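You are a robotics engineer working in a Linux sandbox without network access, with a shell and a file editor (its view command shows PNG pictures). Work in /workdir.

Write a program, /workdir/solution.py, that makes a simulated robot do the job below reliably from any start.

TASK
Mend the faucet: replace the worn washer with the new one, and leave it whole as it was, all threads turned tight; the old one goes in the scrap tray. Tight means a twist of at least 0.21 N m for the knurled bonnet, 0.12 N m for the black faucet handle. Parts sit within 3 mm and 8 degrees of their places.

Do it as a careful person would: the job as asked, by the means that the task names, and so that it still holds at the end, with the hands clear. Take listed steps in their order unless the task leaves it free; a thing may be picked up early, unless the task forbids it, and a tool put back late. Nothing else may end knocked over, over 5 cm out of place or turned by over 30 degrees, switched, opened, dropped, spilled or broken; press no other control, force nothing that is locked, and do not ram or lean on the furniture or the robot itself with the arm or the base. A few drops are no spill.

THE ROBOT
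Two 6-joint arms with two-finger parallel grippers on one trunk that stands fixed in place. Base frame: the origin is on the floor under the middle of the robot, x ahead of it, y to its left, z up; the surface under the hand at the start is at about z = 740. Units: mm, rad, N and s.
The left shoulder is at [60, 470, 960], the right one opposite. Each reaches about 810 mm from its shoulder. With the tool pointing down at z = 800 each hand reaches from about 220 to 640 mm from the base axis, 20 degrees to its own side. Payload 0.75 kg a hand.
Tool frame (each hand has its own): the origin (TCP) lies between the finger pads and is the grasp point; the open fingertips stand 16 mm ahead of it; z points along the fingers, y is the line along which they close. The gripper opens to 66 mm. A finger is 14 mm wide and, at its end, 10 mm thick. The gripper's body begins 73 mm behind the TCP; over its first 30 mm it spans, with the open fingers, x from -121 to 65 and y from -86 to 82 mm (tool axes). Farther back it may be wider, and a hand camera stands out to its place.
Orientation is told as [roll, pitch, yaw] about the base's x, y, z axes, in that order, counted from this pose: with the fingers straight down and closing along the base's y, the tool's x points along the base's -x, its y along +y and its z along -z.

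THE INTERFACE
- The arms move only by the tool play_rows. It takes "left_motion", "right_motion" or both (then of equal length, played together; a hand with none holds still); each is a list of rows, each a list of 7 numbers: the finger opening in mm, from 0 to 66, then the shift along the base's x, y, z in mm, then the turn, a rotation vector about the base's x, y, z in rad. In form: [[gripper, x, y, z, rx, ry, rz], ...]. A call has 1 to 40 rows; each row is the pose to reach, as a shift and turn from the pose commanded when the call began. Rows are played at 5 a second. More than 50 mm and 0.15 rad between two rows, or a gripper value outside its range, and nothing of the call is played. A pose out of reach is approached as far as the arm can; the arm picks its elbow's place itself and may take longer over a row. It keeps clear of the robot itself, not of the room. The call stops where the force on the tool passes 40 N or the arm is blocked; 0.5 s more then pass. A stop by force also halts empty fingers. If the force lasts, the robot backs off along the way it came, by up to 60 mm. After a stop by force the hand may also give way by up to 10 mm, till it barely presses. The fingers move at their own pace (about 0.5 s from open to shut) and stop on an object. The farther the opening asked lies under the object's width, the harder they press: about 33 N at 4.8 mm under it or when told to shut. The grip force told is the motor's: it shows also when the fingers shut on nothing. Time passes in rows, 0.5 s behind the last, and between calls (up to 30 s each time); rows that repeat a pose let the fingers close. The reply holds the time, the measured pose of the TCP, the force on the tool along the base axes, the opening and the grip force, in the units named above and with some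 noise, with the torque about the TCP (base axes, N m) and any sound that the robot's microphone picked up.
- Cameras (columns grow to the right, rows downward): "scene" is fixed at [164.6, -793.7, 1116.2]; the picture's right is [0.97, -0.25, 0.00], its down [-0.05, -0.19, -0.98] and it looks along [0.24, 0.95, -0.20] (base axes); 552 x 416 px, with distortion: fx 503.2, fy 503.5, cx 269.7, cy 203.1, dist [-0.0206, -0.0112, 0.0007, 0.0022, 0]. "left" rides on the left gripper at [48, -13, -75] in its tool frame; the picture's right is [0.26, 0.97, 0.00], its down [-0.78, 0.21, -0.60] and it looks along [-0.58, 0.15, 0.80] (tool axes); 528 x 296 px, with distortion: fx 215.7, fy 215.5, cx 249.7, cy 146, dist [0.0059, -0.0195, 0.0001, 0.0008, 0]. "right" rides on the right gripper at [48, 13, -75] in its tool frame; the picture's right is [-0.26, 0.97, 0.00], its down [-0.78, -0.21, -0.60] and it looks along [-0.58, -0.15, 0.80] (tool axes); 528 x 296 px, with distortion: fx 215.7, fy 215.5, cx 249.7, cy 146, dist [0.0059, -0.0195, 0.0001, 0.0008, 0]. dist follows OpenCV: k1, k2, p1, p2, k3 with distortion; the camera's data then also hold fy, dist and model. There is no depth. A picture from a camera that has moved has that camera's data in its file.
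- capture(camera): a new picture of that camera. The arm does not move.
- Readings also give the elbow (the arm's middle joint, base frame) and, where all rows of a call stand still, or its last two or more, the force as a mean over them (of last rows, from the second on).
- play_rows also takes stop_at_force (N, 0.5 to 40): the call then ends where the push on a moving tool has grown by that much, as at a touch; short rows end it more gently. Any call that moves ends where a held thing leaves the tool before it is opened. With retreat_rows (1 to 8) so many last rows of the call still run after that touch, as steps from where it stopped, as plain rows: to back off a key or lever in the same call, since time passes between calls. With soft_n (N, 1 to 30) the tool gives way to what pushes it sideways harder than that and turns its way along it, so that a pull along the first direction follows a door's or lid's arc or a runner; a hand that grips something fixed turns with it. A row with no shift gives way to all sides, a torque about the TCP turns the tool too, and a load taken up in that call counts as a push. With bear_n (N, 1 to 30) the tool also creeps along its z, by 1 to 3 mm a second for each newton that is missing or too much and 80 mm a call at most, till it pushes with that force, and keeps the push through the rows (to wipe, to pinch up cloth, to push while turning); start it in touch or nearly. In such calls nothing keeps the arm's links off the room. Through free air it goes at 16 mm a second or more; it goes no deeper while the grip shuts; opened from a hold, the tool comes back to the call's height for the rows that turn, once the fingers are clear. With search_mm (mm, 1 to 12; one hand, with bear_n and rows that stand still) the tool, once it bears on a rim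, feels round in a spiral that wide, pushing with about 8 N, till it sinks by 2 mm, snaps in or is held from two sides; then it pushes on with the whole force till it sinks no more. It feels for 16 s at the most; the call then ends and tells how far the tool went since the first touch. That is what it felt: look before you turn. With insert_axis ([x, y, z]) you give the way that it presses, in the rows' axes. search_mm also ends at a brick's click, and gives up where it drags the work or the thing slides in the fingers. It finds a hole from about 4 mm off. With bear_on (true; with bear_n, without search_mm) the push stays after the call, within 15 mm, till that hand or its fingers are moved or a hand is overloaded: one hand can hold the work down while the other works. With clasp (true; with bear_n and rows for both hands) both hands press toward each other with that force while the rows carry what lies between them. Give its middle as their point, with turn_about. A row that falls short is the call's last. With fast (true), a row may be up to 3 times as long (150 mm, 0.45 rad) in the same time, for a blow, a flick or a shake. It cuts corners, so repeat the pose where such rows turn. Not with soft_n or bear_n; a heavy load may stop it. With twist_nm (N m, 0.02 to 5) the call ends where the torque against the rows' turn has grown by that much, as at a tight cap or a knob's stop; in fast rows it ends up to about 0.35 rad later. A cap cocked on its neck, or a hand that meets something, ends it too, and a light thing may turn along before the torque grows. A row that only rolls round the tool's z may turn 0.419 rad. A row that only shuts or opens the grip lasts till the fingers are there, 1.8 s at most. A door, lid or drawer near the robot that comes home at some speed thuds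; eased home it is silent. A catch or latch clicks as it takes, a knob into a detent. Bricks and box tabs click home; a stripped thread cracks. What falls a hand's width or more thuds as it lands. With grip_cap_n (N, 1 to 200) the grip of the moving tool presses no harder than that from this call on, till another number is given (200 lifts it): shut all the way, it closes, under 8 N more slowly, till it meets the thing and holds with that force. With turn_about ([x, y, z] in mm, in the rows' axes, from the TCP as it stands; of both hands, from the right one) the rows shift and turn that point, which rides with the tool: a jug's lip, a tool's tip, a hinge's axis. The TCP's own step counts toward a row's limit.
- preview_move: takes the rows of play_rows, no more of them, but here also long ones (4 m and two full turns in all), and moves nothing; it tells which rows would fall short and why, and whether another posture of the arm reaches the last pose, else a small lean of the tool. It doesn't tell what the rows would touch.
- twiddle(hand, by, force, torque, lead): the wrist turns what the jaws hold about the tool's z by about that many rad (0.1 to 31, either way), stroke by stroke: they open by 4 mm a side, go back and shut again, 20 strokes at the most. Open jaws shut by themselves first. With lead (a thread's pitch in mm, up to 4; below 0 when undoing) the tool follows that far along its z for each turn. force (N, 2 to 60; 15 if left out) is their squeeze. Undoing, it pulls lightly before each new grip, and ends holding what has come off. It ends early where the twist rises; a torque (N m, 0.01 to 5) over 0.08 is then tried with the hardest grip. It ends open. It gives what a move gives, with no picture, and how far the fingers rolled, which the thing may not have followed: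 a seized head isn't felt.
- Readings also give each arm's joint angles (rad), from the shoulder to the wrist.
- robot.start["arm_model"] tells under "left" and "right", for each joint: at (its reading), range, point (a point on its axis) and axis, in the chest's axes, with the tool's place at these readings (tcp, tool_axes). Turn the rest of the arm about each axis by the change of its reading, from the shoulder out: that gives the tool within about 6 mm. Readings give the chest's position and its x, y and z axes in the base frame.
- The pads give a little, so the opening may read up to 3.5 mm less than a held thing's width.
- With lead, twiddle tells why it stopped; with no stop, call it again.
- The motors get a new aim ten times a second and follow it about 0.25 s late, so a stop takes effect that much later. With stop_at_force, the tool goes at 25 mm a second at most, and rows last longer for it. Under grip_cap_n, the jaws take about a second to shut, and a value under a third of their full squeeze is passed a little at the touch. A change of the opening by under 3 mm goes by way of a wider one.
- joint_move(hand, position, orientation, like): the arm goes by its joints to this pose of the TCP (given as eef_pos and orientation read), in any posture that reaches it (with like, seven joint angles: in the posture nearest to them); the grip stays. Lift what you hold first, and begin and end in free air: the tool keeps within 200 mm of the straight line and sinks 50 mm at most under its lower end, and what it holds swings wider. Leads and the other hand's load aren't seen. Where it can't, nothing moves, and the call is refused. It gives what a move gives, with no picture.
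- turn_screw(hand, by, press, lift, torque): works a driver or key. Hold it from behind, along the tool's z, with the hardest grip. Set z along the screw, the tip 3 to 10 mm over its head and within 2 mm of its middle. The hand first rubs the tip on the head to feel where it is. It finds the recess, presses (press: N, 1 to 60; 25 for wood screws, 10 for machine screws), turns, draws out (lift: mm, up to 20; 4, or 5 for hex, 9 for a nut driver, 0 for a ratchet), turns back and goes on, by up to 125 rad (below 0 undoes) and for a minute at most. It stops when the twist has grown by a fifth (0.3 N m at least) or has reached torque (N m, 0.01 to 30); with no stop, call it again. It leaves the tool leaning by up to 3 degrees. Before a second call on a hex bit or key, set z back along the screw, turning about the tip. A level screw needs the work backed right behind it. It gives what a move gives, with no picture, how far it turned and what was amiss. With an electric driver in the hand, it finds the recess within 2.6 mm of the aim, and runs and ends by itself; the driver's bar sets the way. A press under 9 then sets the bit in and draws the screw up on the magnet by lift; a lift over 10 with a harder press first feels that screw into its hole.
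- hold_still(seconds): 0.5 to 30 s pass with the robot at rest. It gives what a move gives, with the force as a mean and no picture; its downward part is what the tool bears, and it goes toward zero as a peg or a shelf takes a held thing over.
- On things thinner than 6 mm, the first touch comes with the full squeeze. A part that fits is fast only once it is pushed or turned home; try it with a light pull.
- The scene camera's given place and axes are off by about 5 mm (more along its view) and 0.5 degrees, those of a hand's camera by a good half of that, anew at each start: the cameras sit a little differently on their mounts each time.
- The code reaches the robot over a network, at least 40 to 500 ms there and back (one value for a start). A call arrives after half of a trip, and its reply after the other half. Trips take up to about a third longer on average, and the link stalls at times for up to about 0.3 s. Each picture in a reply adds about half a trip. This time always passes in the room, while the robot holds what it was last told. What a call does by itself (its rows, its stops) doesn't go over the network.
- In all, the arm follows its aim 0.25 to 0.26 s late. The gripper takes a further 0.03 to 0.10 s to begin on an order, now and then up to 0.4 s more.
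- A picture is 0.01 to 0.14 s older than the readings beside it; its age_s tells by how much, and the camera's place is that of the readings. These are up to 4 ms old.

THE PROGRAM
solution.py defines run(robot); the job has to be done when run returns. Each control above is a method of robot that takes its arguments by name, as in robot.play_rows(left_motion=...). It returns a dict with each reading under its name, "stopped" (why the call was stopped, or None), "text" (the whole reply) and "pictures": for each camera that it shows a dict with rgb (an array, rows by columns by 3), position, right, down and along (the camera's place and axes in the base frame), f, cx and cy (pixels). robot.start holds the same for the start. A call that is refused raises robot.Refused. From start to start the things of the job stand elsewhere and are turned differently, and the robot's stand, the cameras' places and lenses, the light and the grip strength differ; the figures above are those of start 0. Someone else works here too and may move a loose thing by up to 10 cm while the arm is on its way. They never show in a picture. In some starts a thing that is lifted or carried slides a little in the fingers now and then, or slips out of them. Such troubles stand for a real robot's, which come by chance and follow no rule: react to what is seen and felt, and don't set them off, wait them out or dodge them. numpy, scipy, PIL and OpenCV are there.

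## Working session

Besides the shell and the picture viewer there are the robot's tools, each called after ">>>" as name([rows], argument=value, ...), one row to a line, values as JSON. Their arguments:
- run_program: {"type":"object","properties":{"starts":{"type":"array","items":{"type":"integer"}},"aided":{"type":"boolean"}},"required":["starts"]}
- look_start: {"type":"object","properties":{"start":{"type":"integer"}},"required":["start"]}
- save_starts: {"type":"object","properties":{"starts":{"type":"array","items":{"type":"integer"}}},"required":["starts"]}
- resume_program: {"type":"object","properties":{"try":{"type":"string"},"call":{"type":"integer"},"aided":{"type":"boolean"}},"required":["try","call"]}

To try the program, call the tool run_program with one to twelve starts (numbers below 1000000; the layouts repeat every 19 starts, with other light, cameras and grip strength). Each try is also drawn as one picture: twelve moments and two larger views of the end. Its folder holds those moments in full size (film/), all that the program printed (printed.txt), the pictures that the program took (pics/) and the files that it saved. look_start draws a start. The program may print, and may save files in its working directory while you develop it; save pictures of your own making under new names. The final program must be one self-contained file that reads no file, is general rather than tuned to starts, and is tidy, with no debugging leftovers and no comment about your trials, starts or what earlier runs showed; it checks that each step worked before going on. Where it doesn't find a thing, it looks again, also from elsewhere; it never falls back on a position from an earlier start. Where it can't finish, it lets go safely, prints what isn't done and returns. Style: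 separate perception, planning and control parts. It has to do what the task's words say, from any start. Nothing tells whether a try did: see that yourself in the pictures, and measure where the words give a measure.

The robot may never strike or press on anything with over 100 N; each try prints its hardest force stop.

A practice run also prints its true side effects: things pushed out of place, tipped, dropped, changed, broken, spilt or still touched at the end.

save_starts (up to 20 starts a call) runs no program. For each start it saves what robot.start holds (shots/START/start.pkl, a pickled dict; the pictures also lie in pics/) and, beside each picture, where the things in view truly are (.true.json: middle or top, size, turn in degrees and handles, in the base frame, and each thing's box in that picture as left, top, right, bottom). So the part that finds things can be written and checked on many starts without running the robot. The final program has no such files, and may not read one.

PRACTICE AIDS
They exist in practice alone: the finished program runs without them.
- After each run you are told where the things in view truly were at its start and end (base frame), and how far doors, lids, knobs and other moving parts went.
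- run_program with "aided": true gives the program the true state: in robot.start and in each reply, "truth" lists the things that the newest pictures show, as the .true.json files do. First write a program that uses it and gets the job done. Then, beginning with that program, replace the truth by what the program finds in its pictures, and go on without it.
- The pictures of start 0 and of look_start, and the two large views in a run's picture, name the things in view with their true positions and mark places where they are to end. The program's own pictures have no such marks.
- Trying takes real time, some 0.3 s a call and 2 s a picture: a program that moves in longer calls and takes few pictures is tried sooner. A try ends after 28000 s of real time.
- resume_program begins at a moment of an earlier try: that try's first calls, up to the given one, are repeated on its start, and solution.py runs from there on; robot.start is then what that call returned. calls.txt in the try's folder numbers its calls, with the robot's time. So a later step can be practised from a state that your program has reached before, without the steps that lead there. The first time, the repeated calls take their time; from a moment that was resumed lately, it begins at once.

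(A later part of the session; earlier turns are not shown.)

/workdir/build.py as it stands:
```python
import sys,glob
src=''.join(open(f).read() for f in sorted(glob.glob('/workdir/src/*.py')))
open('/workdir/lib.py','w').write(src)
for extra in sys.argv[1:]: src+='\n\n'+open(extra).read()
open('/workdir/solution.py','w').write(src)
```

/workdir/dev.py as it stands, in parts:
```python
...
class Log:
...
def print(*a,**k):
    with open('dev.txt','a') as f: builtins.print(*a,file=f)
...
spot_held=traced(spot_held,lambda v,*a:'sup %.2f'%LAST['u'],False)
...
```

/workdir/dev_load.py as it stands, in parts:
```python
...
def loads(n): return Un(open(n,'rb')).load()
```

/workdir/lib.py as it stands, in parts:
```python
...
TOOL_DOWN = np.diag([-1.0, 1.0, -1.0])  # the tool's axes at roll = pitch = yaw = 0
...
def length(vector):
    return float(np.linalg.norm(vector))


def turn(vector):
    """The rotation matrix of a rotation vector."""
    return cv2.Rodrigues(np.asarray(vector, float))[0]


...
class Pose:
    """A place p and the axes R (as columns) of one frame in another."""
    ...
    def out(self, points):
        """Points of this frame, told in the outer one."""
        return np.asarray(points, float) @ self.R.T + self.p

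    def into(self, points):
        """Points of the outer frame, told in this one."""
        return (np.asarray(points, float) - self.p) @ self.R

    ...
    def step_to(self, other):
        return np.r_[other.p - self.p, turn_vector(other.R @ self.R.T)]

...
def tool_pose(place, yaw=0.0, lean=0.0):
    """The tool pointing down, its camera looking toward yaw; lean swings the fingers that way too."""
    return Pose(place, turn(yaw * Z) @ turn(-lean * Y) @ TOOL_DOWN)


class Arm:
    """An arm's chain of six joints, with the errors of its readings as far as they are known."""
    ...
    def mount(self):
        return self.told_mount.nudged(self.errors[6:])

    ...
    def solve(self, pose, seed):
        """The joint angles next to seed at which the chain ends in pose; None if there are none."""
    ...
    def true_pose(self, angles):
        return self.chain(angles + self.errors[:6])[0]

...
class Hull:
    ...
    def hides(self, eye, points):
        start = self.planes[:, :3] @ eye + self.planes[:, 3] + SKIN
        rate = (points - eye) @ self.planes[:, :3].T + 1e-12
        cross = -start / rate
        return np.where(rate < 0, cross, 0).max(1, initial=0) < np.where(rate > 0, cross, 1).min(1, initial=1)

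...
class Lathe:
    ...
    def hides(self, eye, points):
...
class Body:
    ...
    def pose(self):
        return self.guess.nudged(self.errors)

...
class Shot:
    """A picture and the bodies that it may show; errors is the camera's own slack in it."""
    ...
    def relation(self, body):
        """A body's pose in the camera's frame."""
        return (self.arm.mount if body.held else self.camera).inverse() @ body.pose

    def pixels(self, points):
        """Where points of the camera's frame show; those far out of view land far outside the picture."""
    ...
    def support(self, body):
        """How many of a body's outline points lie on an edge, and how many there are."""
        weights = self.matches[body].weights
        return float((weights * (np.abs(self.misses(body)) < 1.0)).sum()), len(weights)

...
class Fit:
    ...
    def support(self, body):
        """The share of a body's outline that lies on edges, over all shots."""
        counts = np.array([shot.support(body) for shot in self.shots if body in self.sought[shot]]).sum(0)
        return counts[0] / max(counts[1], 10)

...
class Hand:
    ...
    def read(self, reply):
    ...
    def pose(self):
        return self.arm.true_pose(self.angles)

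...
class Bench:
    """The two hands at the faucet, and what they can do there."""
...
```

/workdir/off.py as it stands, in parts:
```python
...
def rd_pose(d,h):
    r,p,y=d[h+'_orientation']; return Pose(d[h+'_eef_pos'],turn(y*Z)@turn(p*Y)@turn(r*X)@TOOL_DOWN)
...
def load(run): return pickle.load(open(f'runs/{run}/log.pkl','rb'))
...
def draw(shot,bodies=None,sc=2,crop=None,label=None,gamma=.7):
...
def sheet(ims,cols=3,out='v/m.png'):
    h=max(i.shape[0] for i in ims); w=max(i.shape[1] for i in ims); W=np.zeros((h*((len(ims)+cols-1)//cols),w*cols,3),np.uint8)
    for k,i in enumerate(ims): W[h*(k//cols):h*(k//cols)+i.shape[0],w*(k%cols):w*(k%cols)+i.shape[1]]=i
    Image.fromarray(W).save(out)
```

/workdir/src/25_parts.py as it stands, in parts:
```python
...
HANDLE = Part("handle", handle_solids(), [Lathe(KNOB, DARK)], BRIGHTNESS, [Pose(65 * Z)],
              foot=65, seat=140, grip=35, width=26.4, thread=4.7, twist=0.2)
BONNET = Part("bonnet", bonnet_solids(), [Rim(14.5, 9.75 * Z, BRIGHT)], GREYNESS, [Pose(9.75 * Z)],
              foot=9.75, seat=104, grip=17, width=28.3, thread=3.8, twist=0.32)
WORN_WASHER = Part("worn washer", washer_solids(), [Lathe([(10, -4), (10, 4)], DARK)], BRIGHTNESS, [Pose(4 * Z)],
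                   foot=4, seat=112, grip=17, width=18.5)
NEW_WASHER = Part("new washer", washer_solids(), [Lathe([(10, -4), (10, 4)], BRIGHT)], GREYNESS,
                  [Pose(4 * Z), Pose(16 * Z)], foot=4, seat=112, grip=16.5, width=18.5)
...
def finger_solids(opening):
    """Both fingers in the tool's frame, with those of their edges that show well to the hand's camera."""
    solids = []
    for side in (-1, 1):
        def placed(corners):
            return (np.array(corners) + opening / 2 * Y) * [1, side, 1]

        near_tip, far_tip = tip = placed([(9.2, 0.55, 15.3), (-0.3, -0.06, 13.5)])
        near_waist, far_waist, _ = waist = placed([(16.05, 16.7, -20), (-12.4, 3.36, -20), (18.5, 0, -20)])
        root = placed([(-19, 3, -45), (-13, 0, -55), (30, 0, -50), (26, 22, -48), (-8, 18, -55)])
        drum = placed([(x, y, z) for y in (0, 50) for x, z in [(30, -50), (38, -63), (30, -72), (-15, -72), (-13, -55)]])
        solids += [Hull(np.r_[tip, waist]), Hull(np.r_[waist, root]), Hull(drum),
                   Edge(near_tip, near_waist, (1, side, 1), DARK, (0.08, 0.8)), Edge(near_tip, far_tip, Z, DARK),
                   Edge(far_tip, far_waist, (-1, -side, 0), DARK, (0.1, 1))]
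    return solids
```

View /workdir/v/m.png

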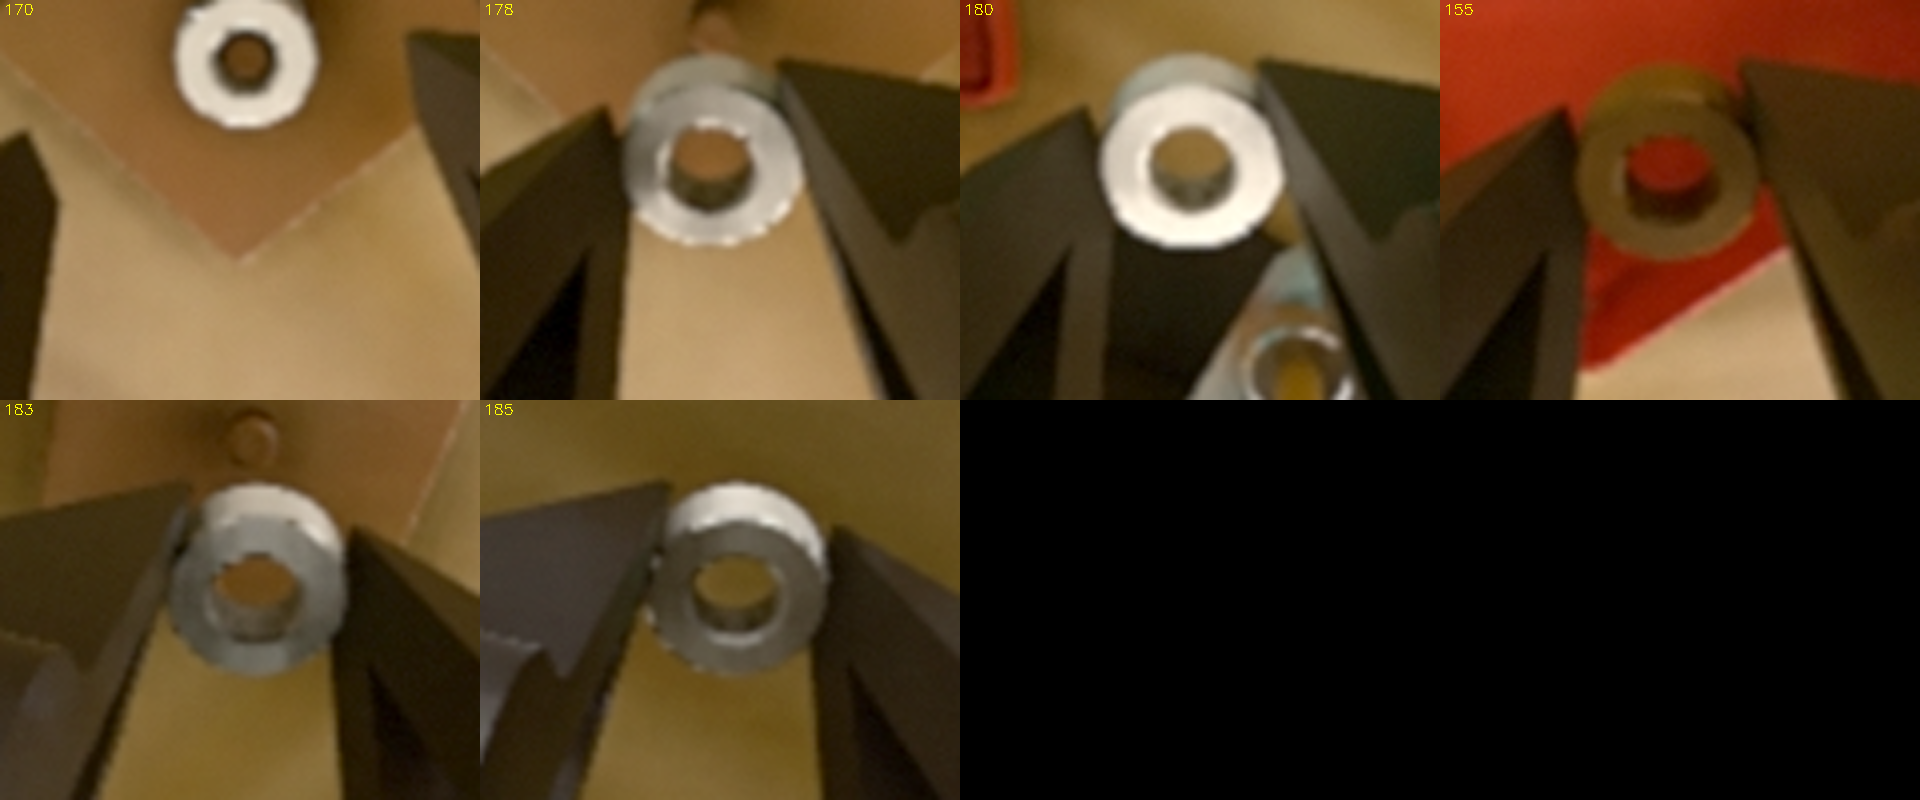

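```bash
cd /workdir
cat > x4.py <<'EOF'
def run(robot):
    import re
    r=Log(robot); b=Bench(r); out=[]
    for h in b.hands:
      sg=1 if h.side=='right' else -1
      for z,lean in ((770,0),(770,.4),(770,-.3),(900,0),(1050,0)):
        for y in (-250,-150,-75,0,75):
            for yaw in (0,.8,1.57,2.4,3.1,-.8,-1.57):
                if (z,lean)!=(770,0) and (y not in(-150,0) or yaw not in (0,1.57,2.4)): continue
                if sg<0 and ((z,lean)!=(770,0) or y!=0): continue
                xs=np.arange(360,110,-8.)
                rows=[[66,*h.aim.step_to(tool_pose((x,sg*y,z),sg*yaw,lean)).tolist()] for x in xs]
                try: t=robot.preview_move(**{h.side+'_motion':rows})['text']
                except robot.Refused as e: t='REF '+str(e)
                out.append((h.side,z,lean,sg*y,sg*yaw,t))
    pickle.dump(out,open('probe.pkl','wb'))
EOF
python build.py dev.py x4.py
```

```text
(no output)
```

>>> run_program(starts=[2])

```text
start 2: the program ran to its end; ended at 12 s after 68 calls; force stops 0; side effects: none; picture: runs/013_start2/film.png
truly, at the start (base frame, mm): new washer middle [392.0, 129.0, 756.0], turned -70.0 degrees; knurled bonnet middle [400.0, -60.0, 854.0], turned -90.0 degrees; black faucet handle middle [400.0, -60.0, 917.0], turned -90.0 degrees; scrap top [421.0, -227.0, 744.0], turned -86.0 degrees; washer block middle [392.0, 129.0, 749.0], turned -70.0 degrees; scrap tray middle [421.0, -227.0, 751.0], turned -86.0 degrees; blue relief valve middle [370.0, 330.0, 754.0], turned 90.0 degrees; yellow pressure knob middle [260.0, 345.0, 747.0], turned 90.0 degrees; valve rest middle [370.0, 330.0, 745.0], turned -90.0 degrees
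truly, at the end (base frame, mm): new washer middle [392.0, 129.0, 756.0], turned -70.0 degrees; knurled bonnet middle [400.0, -60.0, 854.0], turned -90.0 degrees; black faucet handle middle [400.0, -60.0, 917.0], turned -90.0 degrees; scrap top [421.0, -227.0, 744.0], turned -86.0 degrees; washer block middle [392.0, 129.0, 749.0], turned -70.0 degrees; scrap tray middle [421.0, -227.0, 751.0], turned -86.0 degrees; blue relief valve middle [370.0, 330.0, 754.0], turned 90.0 degrees; yellow pressure knob middle [260.0, 345.0, 747.0], turned 90.0 degrees; valve rest middle [370.0, 330.0, 745.0], turned -90.0 degrees
```

```bash
cd /workdir; cat > t16.py <<'EOF'
import pickle,re,numpy as np
o=pickle.load(open('runs/013_start2/probe.pkl','rb'))
print(o[0][-1][:700])
xs=np.arange(360,110,-8.)
for s,z,lean,y,yaw,t in o:
    m=re.findall(r'row (\d+): ([^;]*)',t)
    print(s,z,lean,y,yaw,(xs[int(m[0][0])-1],m[0][1][-22:]) if m else t[:100])
EOF
python t16.py
```

```text
left hand would fall short: row 21, 22, 23, 24, 25, 26, 27, 28, 29, 30, 31, 32 (row 21: the arm would meet the robot's body; short by 5.0 mm and 0.0 rad; no clear posture reaches the last pose from here)
left 770 0 0 0 (np.float64(200.0), " meet the robot's body")
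left 770 0 0 -0.8 (np.float64(232.0), " meet the robot's body")
left 770 0 0 -1.57 (np.float64(232.0), " meet the robot's body")
left 770 0 0 -2.4 (np.float64(232.0), " meet the robot's body")
left 770 0 0 -3.1 (np.float64(200.0), " meet the robot's body")
left 770 0 0 0.8 (np.float64(232.0), " meet the robot's body")
left 770 0 0 1.57 (np.float64(240.0), " meet the robot's body")
right 770 0 -250 0 (np.float64(200.0), " meet the robot's body")
right 770 0 -250 0.8 (np.float64(232.0), " meet the robot's body")
right 770 0 -250 1.57 (np.float64(232.0), " meet the robot's body")
right 770 0 -250 2.4 (np.float64(232.0), " meet the robot's body")
right 770 0 -250 3.1 (np.float64(200.0), " meet the robot's body")
right 770 0 -250 -0.8 (np.float64(232.0), " meet the robot's body")
right 770 0 -250 -1.57 (np.float64(240.0), " meet the robot's body")
right 770 0 -150 0 (np.float64(200.0), " meet the robot's body")
right 770 0 -150 0.8 (np.float64(232.0), " meet the robot's body")
right 770 0 -150 1.57 (np.float64(232.0), " meet the robot's body")
right 770 0 -150 2.4 (np.float64(232.0), " meet the robot's body")
right 770 0 -150 3.1 (np.float64(200.0), " meet the robot's body")
right 770 0 -150 -0.8 (np.float64(232.0), " meet the robot's body")
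right 770 0 -150 -1.57 (np.float64(240.0), " meet the robot's body")
right 770 0 -75 0 (np.float64(200.0), " meet the robot's body")
right 770 0 -75 0.8 (np.float64(232.0), " meet the robot's body")
right 770 0 -75 1.57 (np.float64(232.0), " meet the robot's body")
right 770 0 -75 2.4 (np.float64(232.0), " meet the robot's body")
right 770 0 -75 3.1 (np.float64(200.0), " meet the robot's body")
right 770 0 -75 -0.8 (np.float64(232.0), " meet the robot's body")
right 770 0 -75 -1.57 (np.float64(240.0), " meet the robot's body")
right 770 0 0 0 (np.float64(200.0), " meet the robot's body")
right 770 0 0 0.8 (np.float64(232.0), " meet the robot's body")
right 770 0 0 1.57 (np.float64(232.0), " meet the robot's body")
right 770 0 0 2.4 (np.float64(232.0), " meet the robot's body")
right 770 0 0 3.1 (np.float64(200.0), " meet the robot's body")
right 770 0 0 -0.8 (np.float64(232.0), " meet the robot's body")
right 770 0 0 -1.57 (np.float64(240.0), " meet the robot's body")
right 770 0 75 0 (np.float64(360.0), '(1 is at the shoulder)')
right 770 0 75 0.8 (np.float64(360.0), '(1 is at the shoulder)')
right 770 0 75 1.57 (np.float64(360.0), '(1 is at the shoulder)')
right 770 0 75 2.4 (np.float64(360.0), 'uld meet the other arm')
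right 770 0 75 3.1 (np.float64(360.0), 'uld meet the other arm')
right 770 0 75 -0.8 (np.float64(360.0), '(1 is at the shoulder)')
right 770 0 75 -1.57 (np.float64(360.0), '(1 is at the shoulder)')
right 770 0.4 -150 0 (np.float64(264.0), " meet the robot's body")
right 770 0.4 -150 1.57 (np.float64(248.0), " meet the robot's body")
right 770 0.4 -150 2.4 (np.float64(216.0), " meet the robot's body")
right 770 0.4 0 0 (np.float64(264.0), " meet the robot's body")
right 770 0.4 0 1.57 (np.float64(248.0), " meet the robot's body")
right 770 0.4 0 2.4 (np.float64(216.0), " meet the robot's body")
right 770 -0.3 -150 0 (np.float64(184.0), " meet the robot's body")
right 770 -0.3 -150 1.57 (np.float64(248.0), " meet the robot's body")
right 770 -0.3 -150 2.4 (np.float64(288.0), " meet the robot's body")
right 770 -0.3 0 0 (np.float64(184.0), " meet the robot's body")
right 770 -0.3 0 1.57 (np.float64(360.0), '(1 is at the shoulder)')
right 770 -0.3 0 2.4 (np.float64(288.0), " meet the robot's body")
right 900 0 -150 0 every row is in reach
right 900 0 -150 1.57 every row is in reach
right 900 0 -150 2.4 every row is in reach
right 900 0 0 0 (np.float64(312.0), 'uld meet the other arm')
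right 900 0 0 1.57 (np.float64(312.0), 'uld meet the other arm')
right 900 0 0 2.4 (np.float64(312.0), 'uld meet the other arm')
right 1050 0 -150 0 every row is in reach
right 1050 0 -150 1.57 every row is in reach
right 1050 0 -150 2.4 every row is in reach
right 1050 0 0 0 (np.float64(360.0), 'uld meet the other arm')
right 1050 0 0 1.57 (np.float64(360.0), 'uld meet the other arm')
right 1050 0 0 2.4 (np.float64(360.0), 'uld meet the other arm')
```

```bash
cd /workdir; python -c "
import pickle
o=pickle.load(open('runs/013_start2/probe.pkl','rb'))
for x in o:
    if x[3]==75 and x[4] in (0,2.4): print(x)
"; cat t10.py t14.py dev_load.py
```

```text
('right', 770, 0, 75, 0, 'right hand would fall short: row 1, 2, 3, 4, 5, 6, 21, 22, 23, 24, 25, 26, 27, 28, 29, 30, 31, 32 (row 1: joint 2 at its end (1 is at the shoulder); short by 35.0 mm and 0.0 rad; no clear posture reaches the last pose from here)')
('right', 770, 0, 75, 2.4, 'right hand would fall short: row 1, 2, 3, 4, 5, 6, 7, 8, 9, 10, 11, 12, 13, 14, 15, 16, 17, 18, 19, 20, 21, 22, 23, 24, 25, 26, 27, 28, 29, 30, 31, 32 (row 1: the arm would meet the other arm; short by 192.0 mm and 1.134 rad; no clear posture reaches the last pose from here)')
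from off import *
import sys
osearch=lib.search
def mysearch(*a):
    global last; last=osearch(*a); return last
lib.search=mysearch
def test(s,F,kind,truth):
    b=spot(s,kind,F.pose,F.pose.out((-60,0,0)),260)
    r=[x for x in last if F.pose.into(x[1].p)[0]<135]
    T=np.array(truth); vis=s.visible(T[None])[1][0]
    good=[x[0] for x in r if length((x[1].p-T)[:2])<25]; bad=[x for x in r if length((x[1].p-T)[:2])>=25]
    return '%s %s T%.2f F%.2f %s'%(kind.name[:3],'v' if vis else '-',max(good,default=0),bad[0][0] if bad else 0,(b.pose.p-T).round().astype(int) if b else '')
for st in (1,4,5,8,11,14,17):
    log=load(f'011_start{st}'); h='left' if st in(1,20) else 'right'
    arm,F=pickle.load(open(f'v/cal{st}.pkl','rb')); F.solids=WHOLE_FAUCET
    tr={}
    for _,_,d in log:
        for t in d.get('truth') or []: tr[t['name']]=t
    off=F.pose.p-np.r_[tr['knurled bonnet']['centre'][:2],740]
    shots=[s for s in shots_of(log,h,arm,[F])[1:] if s.opening>60]
    for s in [shots[0]]+[s for s in shots if s.i>31]:
        t=time.time(); T=tr['scrap tray']
        a=test(s,F,TRAY,T['centre']+off-(0,0,11)); s.bodies.append(Body(TRAY.solids,upright(T['centre']+off-(0,0,11),np.radians(T['yaw']))))
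        b=test(s,F,BLOCK,tr['washer block']['centre']+off-(0,0,9)); s.bodies.pop()
        print(st,s.i,a,'|',b,'|',test(s,F,NEW_WASHER,tr['new washer']['centre']+off),'%.0fs'%(time.time()-t))
from off import *
import glob
for st in range(19):
    s0=pickle.load(open(f'shots/{st}/start.pkl','rb')); tr={}
    for f in glob.glob(f'shots/{st}/pics/*.true.json'):
        for t in json.load(open(f))['things']: tr[t['name']]=t
    arms={h:mk_arm(s0,h) for h in('left','right')}
    F=np.r_[tr['knurled bonnet']['centre'][:2],740]; room=Room(Body(STAND,upright(F)))
    main=min(arms,key=lambda h:length(arms[h].shoulder-F)); A=arms[main]; t0=time.time()
    if 'scrap tray' not in tr or 'new washer' not in tr: print(st,'missing',list(tr)); continue
    room.things[TRAY]=Body(TRAY.solids,upright(np.r_[tr['scrap tray']['centre'][:2],740],np.radians(tr['scrap tray']['yaw'])))
    room.things[NEW_WASHER]=Body(NEW_WASHER.solids,upright(tr['new washer']['centre']))
    out=[]
    for part in (HANDLE,BONNET):
        p=next(parking_places([A],room,part),None); out.append((p-F)[:2].astype(int).tolist())
        room.things[part]=Body(part.solids,upright(p+part.foot*Z))
    load=Body(WORN_WASHER.solids,Pose((0,0,13),TOOL_DOWN),held=True); D=plan_drop(A,room,load)
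    g={h:plan_grasp(arms[h],room,NEW_WASHER) for h in arms}
    rel=next(parking_places(list(arms.values()),room,NEW_WASHER),None)
    gate=tool_pose(F+(0,0,198),A.bearing(F))
    print(st,main[0],'gate %.0f'%A.stretch(gate),out,'relay',None if rel is None else (rel-F)[:2].astype(int).tolist(),'drop',None if D is None else (room.things[TRAY].pose.into(D.out((0,0,13))).round().astype(int).tolist(),round(np.pi-D.tilt,1)),
      {h[0]:(round(c,2),ch and (round(ch[0]-arms[h].bearing(room.things[NEW_WASHER].pose.p),1),ch[1])) for h,(c,ch) in g.items()},[round(plan_grasp(A,room,p)[0],2) for p in(HANDLE,BONNET)],'%.0fs'%(time.time()-t0))
import pickle, lib
class J: pass
class Un(pickle.Unpickler):
    def persistent_load(s,p): return None if p=='robot' else getattr(lib,p[4:],J)
def loads(n): return Un(open(n,'rb')).load()
```

```bash
cd /workdir; cat > ev.py <<'EOF'
from off import *
from dev_load import loads
NAMES={'handle':'black faucet handle','bonnet':'knurled bonnet','new washer':'new washer','worn washer':'worn washer','scrap tray':'scrap tray'}
def run_shots(run):
    """all hand shots of a run with calibrated arms, truth at the time"""
    log=load(run); b=loads(f'runs/{run}/ck_end.pkl'); out=[]; tr={}; last=None; first={}
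    for n,kw,d in log:
        if 'left_eef_pos' in d: last=d
        now={t['name']:t for t in d.get('truth') or []}
        tr={**tr,**now}
        for k,t in now.items(): first.setdefault(k,t)
        for h in b.hands:
            if h.side in d['pictures'] and n=='capture' and h in b.calibrated:
                q=h.arm.solve(rd_pose(last,h.side),np.array(last[h.side+'_joint angles'])[Arm.JOINTS])
                s=Shot(d['pictures'][h.side],[],h.arm,q,last[h.side+'_gripper_width']); s.i=d['n']; s.truth=tr; s.now=now; s.squeeze=last[h.side+'_finger_force']; s.run=run; out.append(s)
    F=b.room.faucet.pose; off=F.p-np.r_[first['knurled bonnet']['centre'][:2],740]
    return b,out,off
EOF
cat > t17.py <<'EOF'
from ev import *
b,S,off=run_shots('012_start5')
print(off)
for s in S:
    if s.i in(116,136,157): print(s.i,[t for k,t in s.now.items() if 'washer' in k or 'bonnet' in k])
EOF
python build.py; OMP_NUM_THREADS=1 python t17.py
```

```text
[-2.36 -4.81 -0.26]
116 [{'name': 'new washer', 'centre': [330.0, -78.0, 756.0], 'size': [20.0, 19.0, 8.0], 'yaw': -109.0, 'tilt': 0, 'foot_top_z': [752.0, 760.0]}, {'name': 'knurled bonnet', 'centre': [225.0, -114.0, 785.0], 'size': [30.0, 30.0, 20.0], 'yaw': -16.0, 'tilt': 11, 'foot_top_z': [772.0, 799.0]}, {'name': 'washer block', 'centre': [330.0, -78.0, 749.0], 'size': [60.0, 60.0, 18.0], 'yaw': -109.0, 'tilt': 0, 'foot_top_z': [740.0, 758.0]}]
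136 [{'name': 'new washer', 'centre': [330.0, -78.0, 756.0], 'size': [20.0, 19.0, 8.0], 'yaw': -109.0, 'tilt': 0, 'foot_top_z': [752.0, 760.0]}, {'name': 'knurled bonnet', 'centre': [227.0, -104.0, 750.0], 'size': [30.0, 30.0, 20.0], 'yaw': -16.0, 'tilt': 0, 'foot_top_z': [740.0, 760.0]}, {'name': 'worn washer', 'centre': [438.0, -304.0, 797.0], 'size': [20.0, 19.0, 8.0], 'yaw': -67.0, 'tilt': 1, 'foot_top_z': [793.0, 801.0]}, {'name': 'washer block', 'centre': [330.0, -78.0, 749.0], 'size': [60.0, 60.0, 18.0], 'yaw': -109.0, 'tilt': 0, 'foot_top_z': [740.0, 758.0]}]
157 [{'name': 'new washer', 'centre': [363.0, -149.0, 905.0], 'size': [20.0, 19.0, 8.0], 'yaw': 152.0, 'tilt': 1, 'foot_top_z': [901.0, 909.0]}, {'name': 'knurled bonnet', 'centre': [227.0, -104.0, 750.0], 'size': [30.0, 30.0, 20.0], 'yaw': -16.0, 'tilt': 0, 'foot_top_z': [740.0, 760.0]}, {'name': 'worn washer', 'centre': [438.0, -302.0, 748.0], 'size': [20.0, 19.0, 8.0], 'yaw': -67.0, 'tilt': 0, 'foot_top_z': [744.0, 752.0]}, {'name': 'washer block', 'centre': [330.0, -79.0, 749.0], 'size': [60.0, 60.0, 18.0], 'yaw': -109.0, 'tilt': 0, 'foot_top_z': [740.0, 758.0]}]
```

```bash
cd /workdir; cat > t18.py <<'EOF'
from ev import *
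import sys
KINDS=(HANDLE,BONNET,WORN_WASHER,NEW_WASHER)
cases=[]
for st in (0,1,2,5,9,11):
    b,S,off=run_shots(f'012_start{st}')
    for s in S:
        if s.squeeze>20 and s.opening>10:
            P=s.arm.true_pose(s.angles)
            for k in KINDS:
                t=s.now.get(NAMES[k.name])
                if t and length(t['centre']+off-P.p)<30:
                    cases.append((s,k,t,off,b.room.faucet))
pickle.dump([(s.run,s.i) for s,*_ in cases],open('v/held_cases.pkl','wb'))
ims=[]
for s,k,t,off,F in cases:
    P=s.arm.true_pose(s.angles); guess=Pose((0,0,k.grip-k.foot),TOOL_DOWN)
    if s.run=='012_start5' and k is NEW_WASHER: guess=Pose((0,0,14),turn(.3*Y)@TOOL_DOWN)
    s.bodies=[F,s.fingers]; t0=time.time()
    body=spot_held(s,k,guess)
    if body is None: print(s.run,s.i,k.name,None); continue
    W=P@body.pose; c=W.out((0,0,-28 if k is HANDLE else 0))
    su=s.support(body)
    print(s.run,s.i,k.name,body.pose.p,'tilt',np.degrees(body.pose.R[:2,2]),'world tilt %.0f true %d'%(np.degrees(W.tilt),t['tilt']),'err',P.R.T@(c-off-t['centre']),'sup %.2f %.1fs'%(su[0]/su[1],time.time()-t0))
    c=s.pixels(s.relation(body).p).astype(int); r=40 if k is not HANDLE else 70
    im=draw(s,[body],4 if k is not HANDLE else 2,(c[0]-r,max(0,c[1]-r-(30 if k is HANDLE else 0)),c[0]+r,c[1]+r)); ims.append(im)
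sheet(ims,6)
EOF
OMP_NUM_THREADS=1 python t18.py
```

```text
012_start0 73 handle [  6.18  -0.21 -29.93] tilt [5.41 0.3 ] world tilt 6 true 1 err [5.1  0.9  0.08] sup 0.67 0.5s
012_start1 70 handle [  3.21  -0.67 -32.78] tilt [ 1.75 -0.7 ] world tilt 2 true 0 err [ 3.38 -1.38 -5.24] sup 0.67 0.4s
012_start2 74 handle [  3.14  -0.37 -30.48] tilt [3.62 0.04] world tilt 4 true 1 err [0.55 0.15 2.46] sup 0.61 0.7s
012_start2 119 bonnet [-0.8  -0.67  9.77] tilt [-2.93 -0.67] world tilt 3 true 1 err [-1.65 -1.6   2.47] sup 0.60 0.3s
012_start2 141 worn washer [ 0.88  0.   11.22] tilt [-3.77  0.63] world tilt 4 true 0 err [-0.65  0.39 -1.23] sup 0.85 0.2s
012_start2 183 new washer [ 1.94  1.88 13.15] tilt [16.89  0.75] world tilt 17 true 0 err [8.35 0.15 3.78] sup 0.52 0.2s
012_start2 185 new washer [ 1.05  2.34 14.41] tilt [22.82 -0.1 ] world tilt 6 true 18 err [-2.39 -4.96  4.28] sup 0.55 0.2s
012_start5 71 handle [  2.78  -0.52 -25.37] tilt [2.12 1.69] world tilt 3 true 3 err [-0.84 -0.16  3.87] sup 0.60 0.6s
012_start5 116 bonnet [ 3.85 -0.42 14.37] tilt [-14.34  -0.87] world tilt 14 true 11 err [-1.49 -0.34  0.88] sup 0.52 0.2s
012_start5 136 worn washer [ 1.51  0.08 18.01] tilt [-1.83 -0.53] world tilt 2 true 1 err [0.96 2.38 6.36] sup 0.45 0.3s
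012_start5 155 new washer [-3.21 -0.66 22.09] tilt [-26.49  -0.97] world tilt 45 true 0 err [-2.02 -1.64  6.53] sup 0.46 0.3s
012_start5 157 new washer [-1.62 -0.53 19.1 ] tilt [-29.56  -0.07] world tilt 48 true 1 err [-0.55 -0.13  3.84] sup 0.38 0.3s
012_start5 161 new washer [ 0.24  0.11 21.58] tilt [-9.3   0.33] world tilt 25 true 2 err [0.56 0.16 6.74] sup 0.39 0.3s
012_start9 86 handle [  1.29   0.26 -31.15] tilt [-1.05  0.5 ] world tilt 1 true 1 err [ 4.35 -0.59 -1.39] sup 0.61 0.5s
012_start9 131 bonnet [-4.4  -1.14 13.64] tilt [ 4.53 -2.27] world tilt 5 true 0 err [-7.24 -4.19  6.76] sup 0.57 0.3s
012_start9 155 worn washer [ 1.38 -0.13 10.14] tilt [-2.93  0.2 ] world tilt 15 true 12 err [ 3.81 -1.23 -1.83] sup 0.81 0.2s
012_start11 72 handle [  2.3   -0.1  -25.21] tilt [2.59 0.23] world tilt 3 true 1 err [ 0.75 -0.51  3.47] sup 0.59 0.4s
012_start11 125 bonnet [-1.78 -0.53  9.89] tilt [-2.55 -0.77] world tilt 2 true 1 err [-1.43 -0.11  3.75] sup 0.59 0.3s
012_start11 147 worn washer [ 0.37 -0.33 12.4 ] tilt [-2.97 -0.44] world tilt 9 true 11 err [ 0.82 -0.62  0.56] sup 0.73 0.3s
012_start11 149 worn washer [ 0.48 -0.09 11.71] tilt [-2.72 -0.1 ] world tilt 3 true 0 err [ 0.57 -0.04 -0.28] sup 0.80 0.2s
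012_start11 151 worn washer [ 0.57 -0.09 11.66] tilt [-4.43 -0.04] world tilt 5 true 1 err [ 1.04 -0.01 -0.22] sup 0.71 0.2s
012_start11 153 worn washer [-1.22 -0.32  9.83] tilt [19.54  0.45] world tilt 20 true 1 err [-0.77 -0.41 -1.68] sup 0.79 0.2s
012_start11 155 worn washer [ 0.54 -0.16 11.78] tilt [-4.57 -0.06] world tilt 5 true 1 err [ 0.53 -0.52 -0.4 ] sup 0.74 0.2s
012_start11 157 worn washer [ 0.44 -0.08 11.77] tilt [-3.11 -0.11] world tilt 3 true 0 err [0.63 0.07 0.37] sup 0.82 0.2s
012_start11 159 worn washer [ 0.55 -0.13 11.72] tilt [-4.52 -0.05] world tilt 5 true 1 err [ 1.22  0.17 -0.16] sup 0.74 0.2s
012_start11 178 new washer [ 0.58  0.38 16.45] tilt [19.62  0.37] world tilt 20 true 0 err [ 0.67 -0.11 -0.01] sup 0.58 0.2s
012_start11 180 new washer [ 0.71  0.38 16.11] tilt [20.21  0.65] world tilt 1 true 20 err [ 1.03 -0.12  0.71] sup 0.58 0.2s
```

View /workdir/v/m.png

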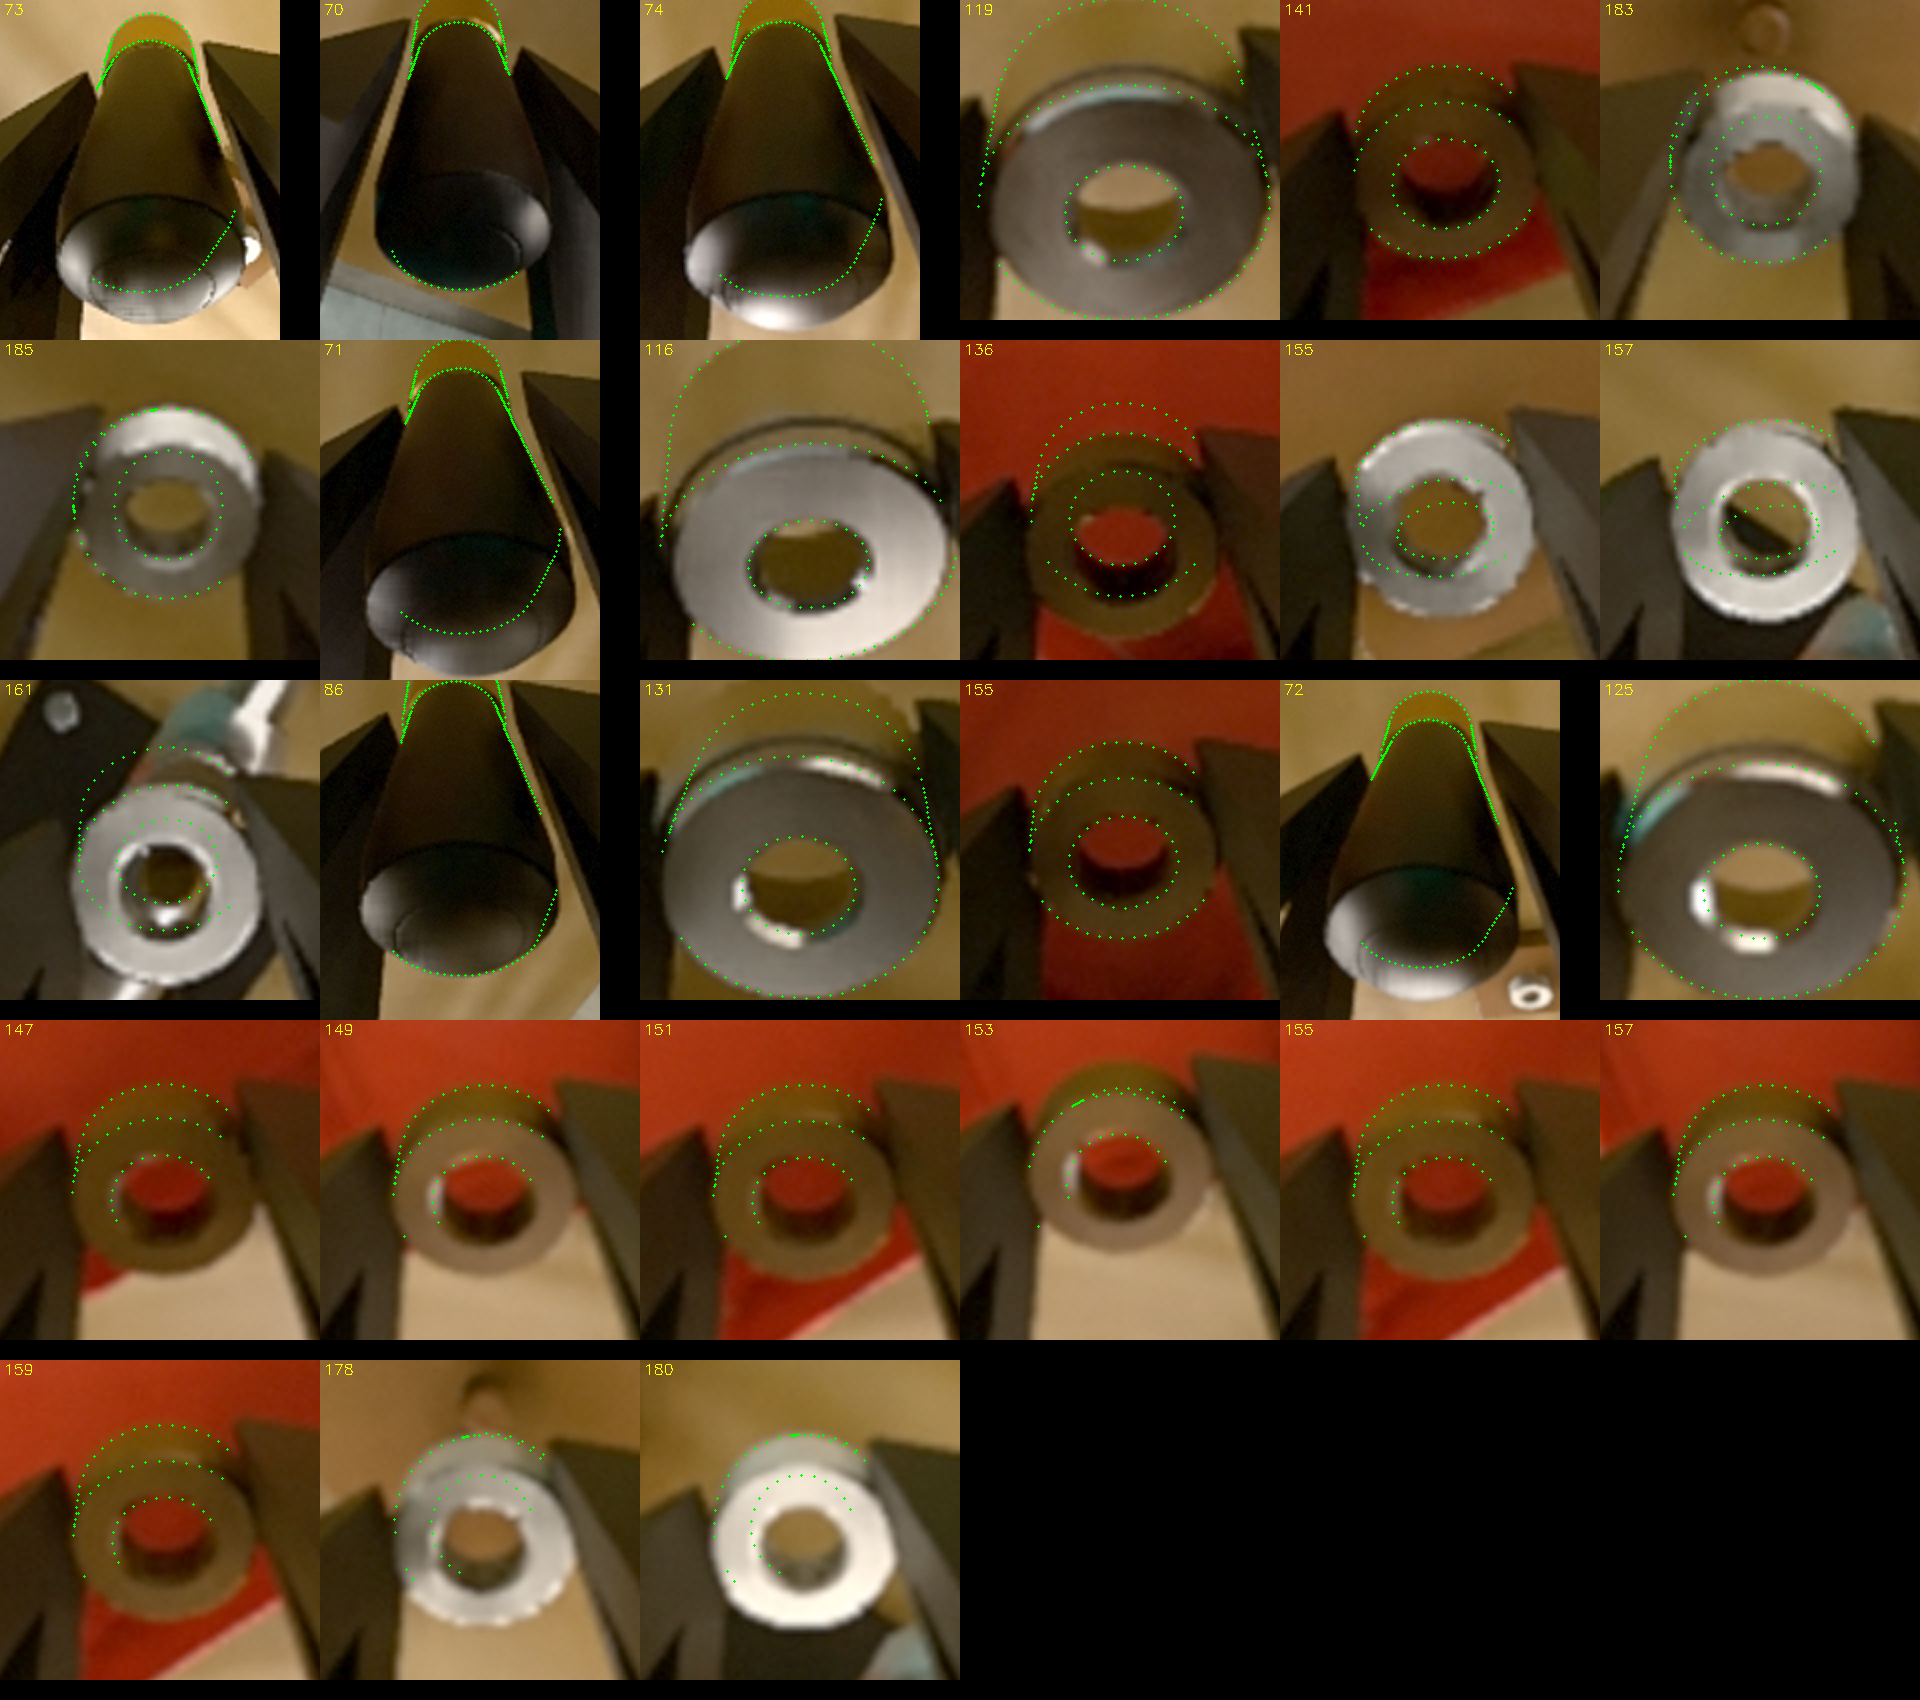

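```bash
cd /workdir; cat > t19.py <<'EOF'
from ev import *
ims=[]
for st,ns in ((11,(180,170,167)),(5,(157,148)),(2,(183,))):
    b,S,off=run_shots(f'012_start{st}')
    for s in S:
        if s.i in ns:
            print(st,s.i,s.arm.mount.p,s.opening)
            im=(255*s.rgb**.5).astype(np.uint8)
            uv=np.stack(np.meshgrid(np.arange(0,528,2),np.arange(0,296,2)),-1).reshape(-1,2)
            ray=np.c_[cv2.undistortPoints(uv[:,None].astype(np.float32),np.array([[s.focus[0],0,s.middle[0]],[0,s.focus[1],s.middle[1]],[0,0,1]]),s.distortion)[:,0],np.ones(len(uv))]
            rel=s.relation(s.fingers)
            for k,so in enumerate(s.fingers.solids):
                m=so.hides(rel.into(np.zeros(3)),rel.into(ray*400)).reshape(148,264).astype(np.uint8)
                c,_=cv2.findContours(m,cv2.RETR_LIST,cv2.CHAIN_APPROX_SIMPLE)
                cv2.drawContours(im,[x*2 for x in c],-1,[(0,255,0),(255,255,0),(255,0,255)][k%6%3],1)
            ims.append(im)
sheet(ims,3)
EOF
OMP_NUM_THREADS=1 python t19.py
```

```text
11 167 [ 44.16  13.12 -74.71] 32.4
11 170 [ 44.16  13.12 -74.71] 41.9
11 180 [ 44.16  13.12 -74.71] 18.7
5 148 [ 42.84  10.73 -70.82] 42.3
5 157 [ 42.84  10.73 -70.82] 18.6
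2 183 [ 44.37 -10.   -69.87] 18.5
```

View /workdir/v/m.png

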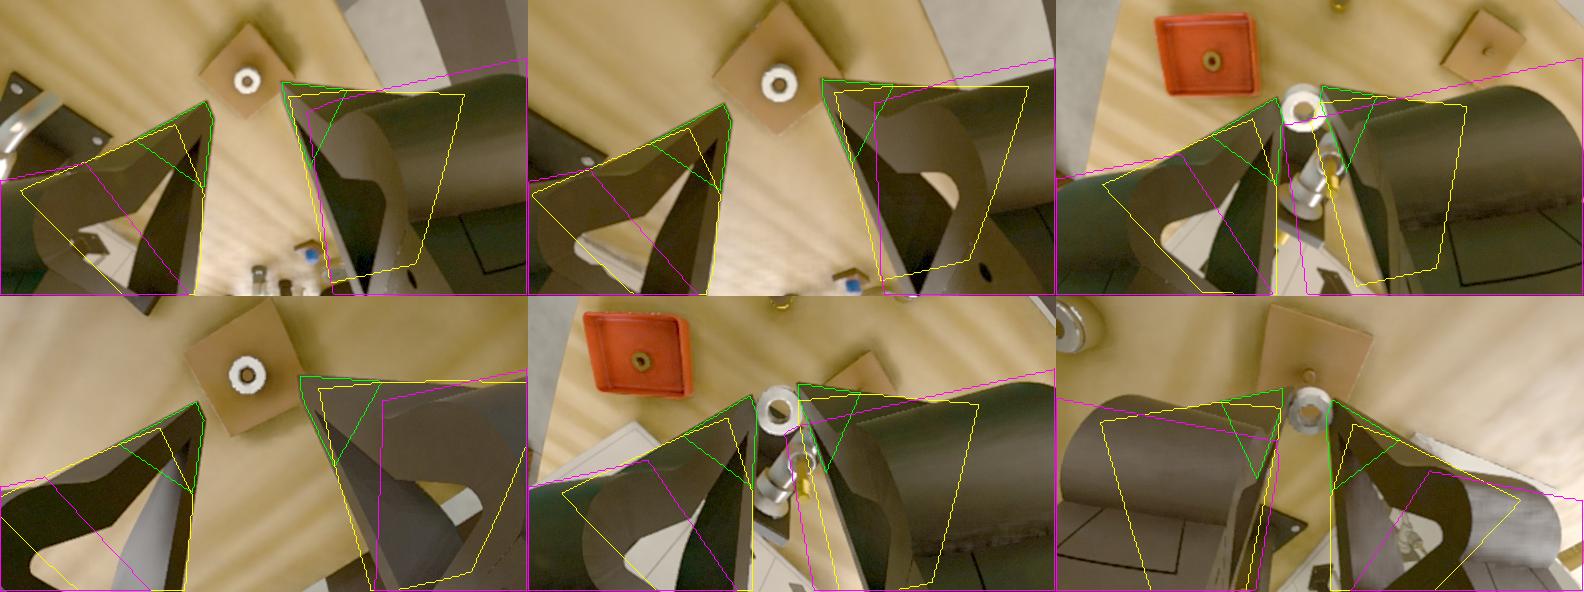

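```bash
cd /workdir; python - <<'EOF'
import re
p='src/25_parts.py'; s=open(p).read()
s=s.replace("(-12.4, 3.36, -20), (18.5, 0, -20)])","(-12.4, 3.36, -20), (18.5, 1, -20)])")
s=s.replace("(-13, 0, -55), (30, 0, -50),","(-13, 2, -55), (30, 5, -50),")
s=s.replace("for y in (0, 50) for x, z in","for y in (9, 50) for x, z in")
open(p,'w').write(s)
EOF
python build.py
cat > t20.py <<'EOF'
from ev import *
ims=[]
for st,ns in ((11,(180,178,149,125)),(2,(183,185,141,119)),(9,(131,155)),(5,(157,116))):
    b,S,off=run_shots(f'012_start{st}')
    for s in S:
        if s.i in ns:
            c=s.pixels(s.arm.mount.into(np.array([0,0,9.]))).round().astype(int); r=42
            im=cv2.resize((255*s.rgb**.6).astype(np.uint8)[c[1]-r-8:c[1]+r,c[0]-r:c[0]+r],None,fx=5.5,fy=5.5,interpolation=cv2.INTER_LANCZOS4); ims.append(im)
sheet(ims,4)
EOF
OMP_NUM_THREADS=1 python t20.py
```

```text
(no output)
```

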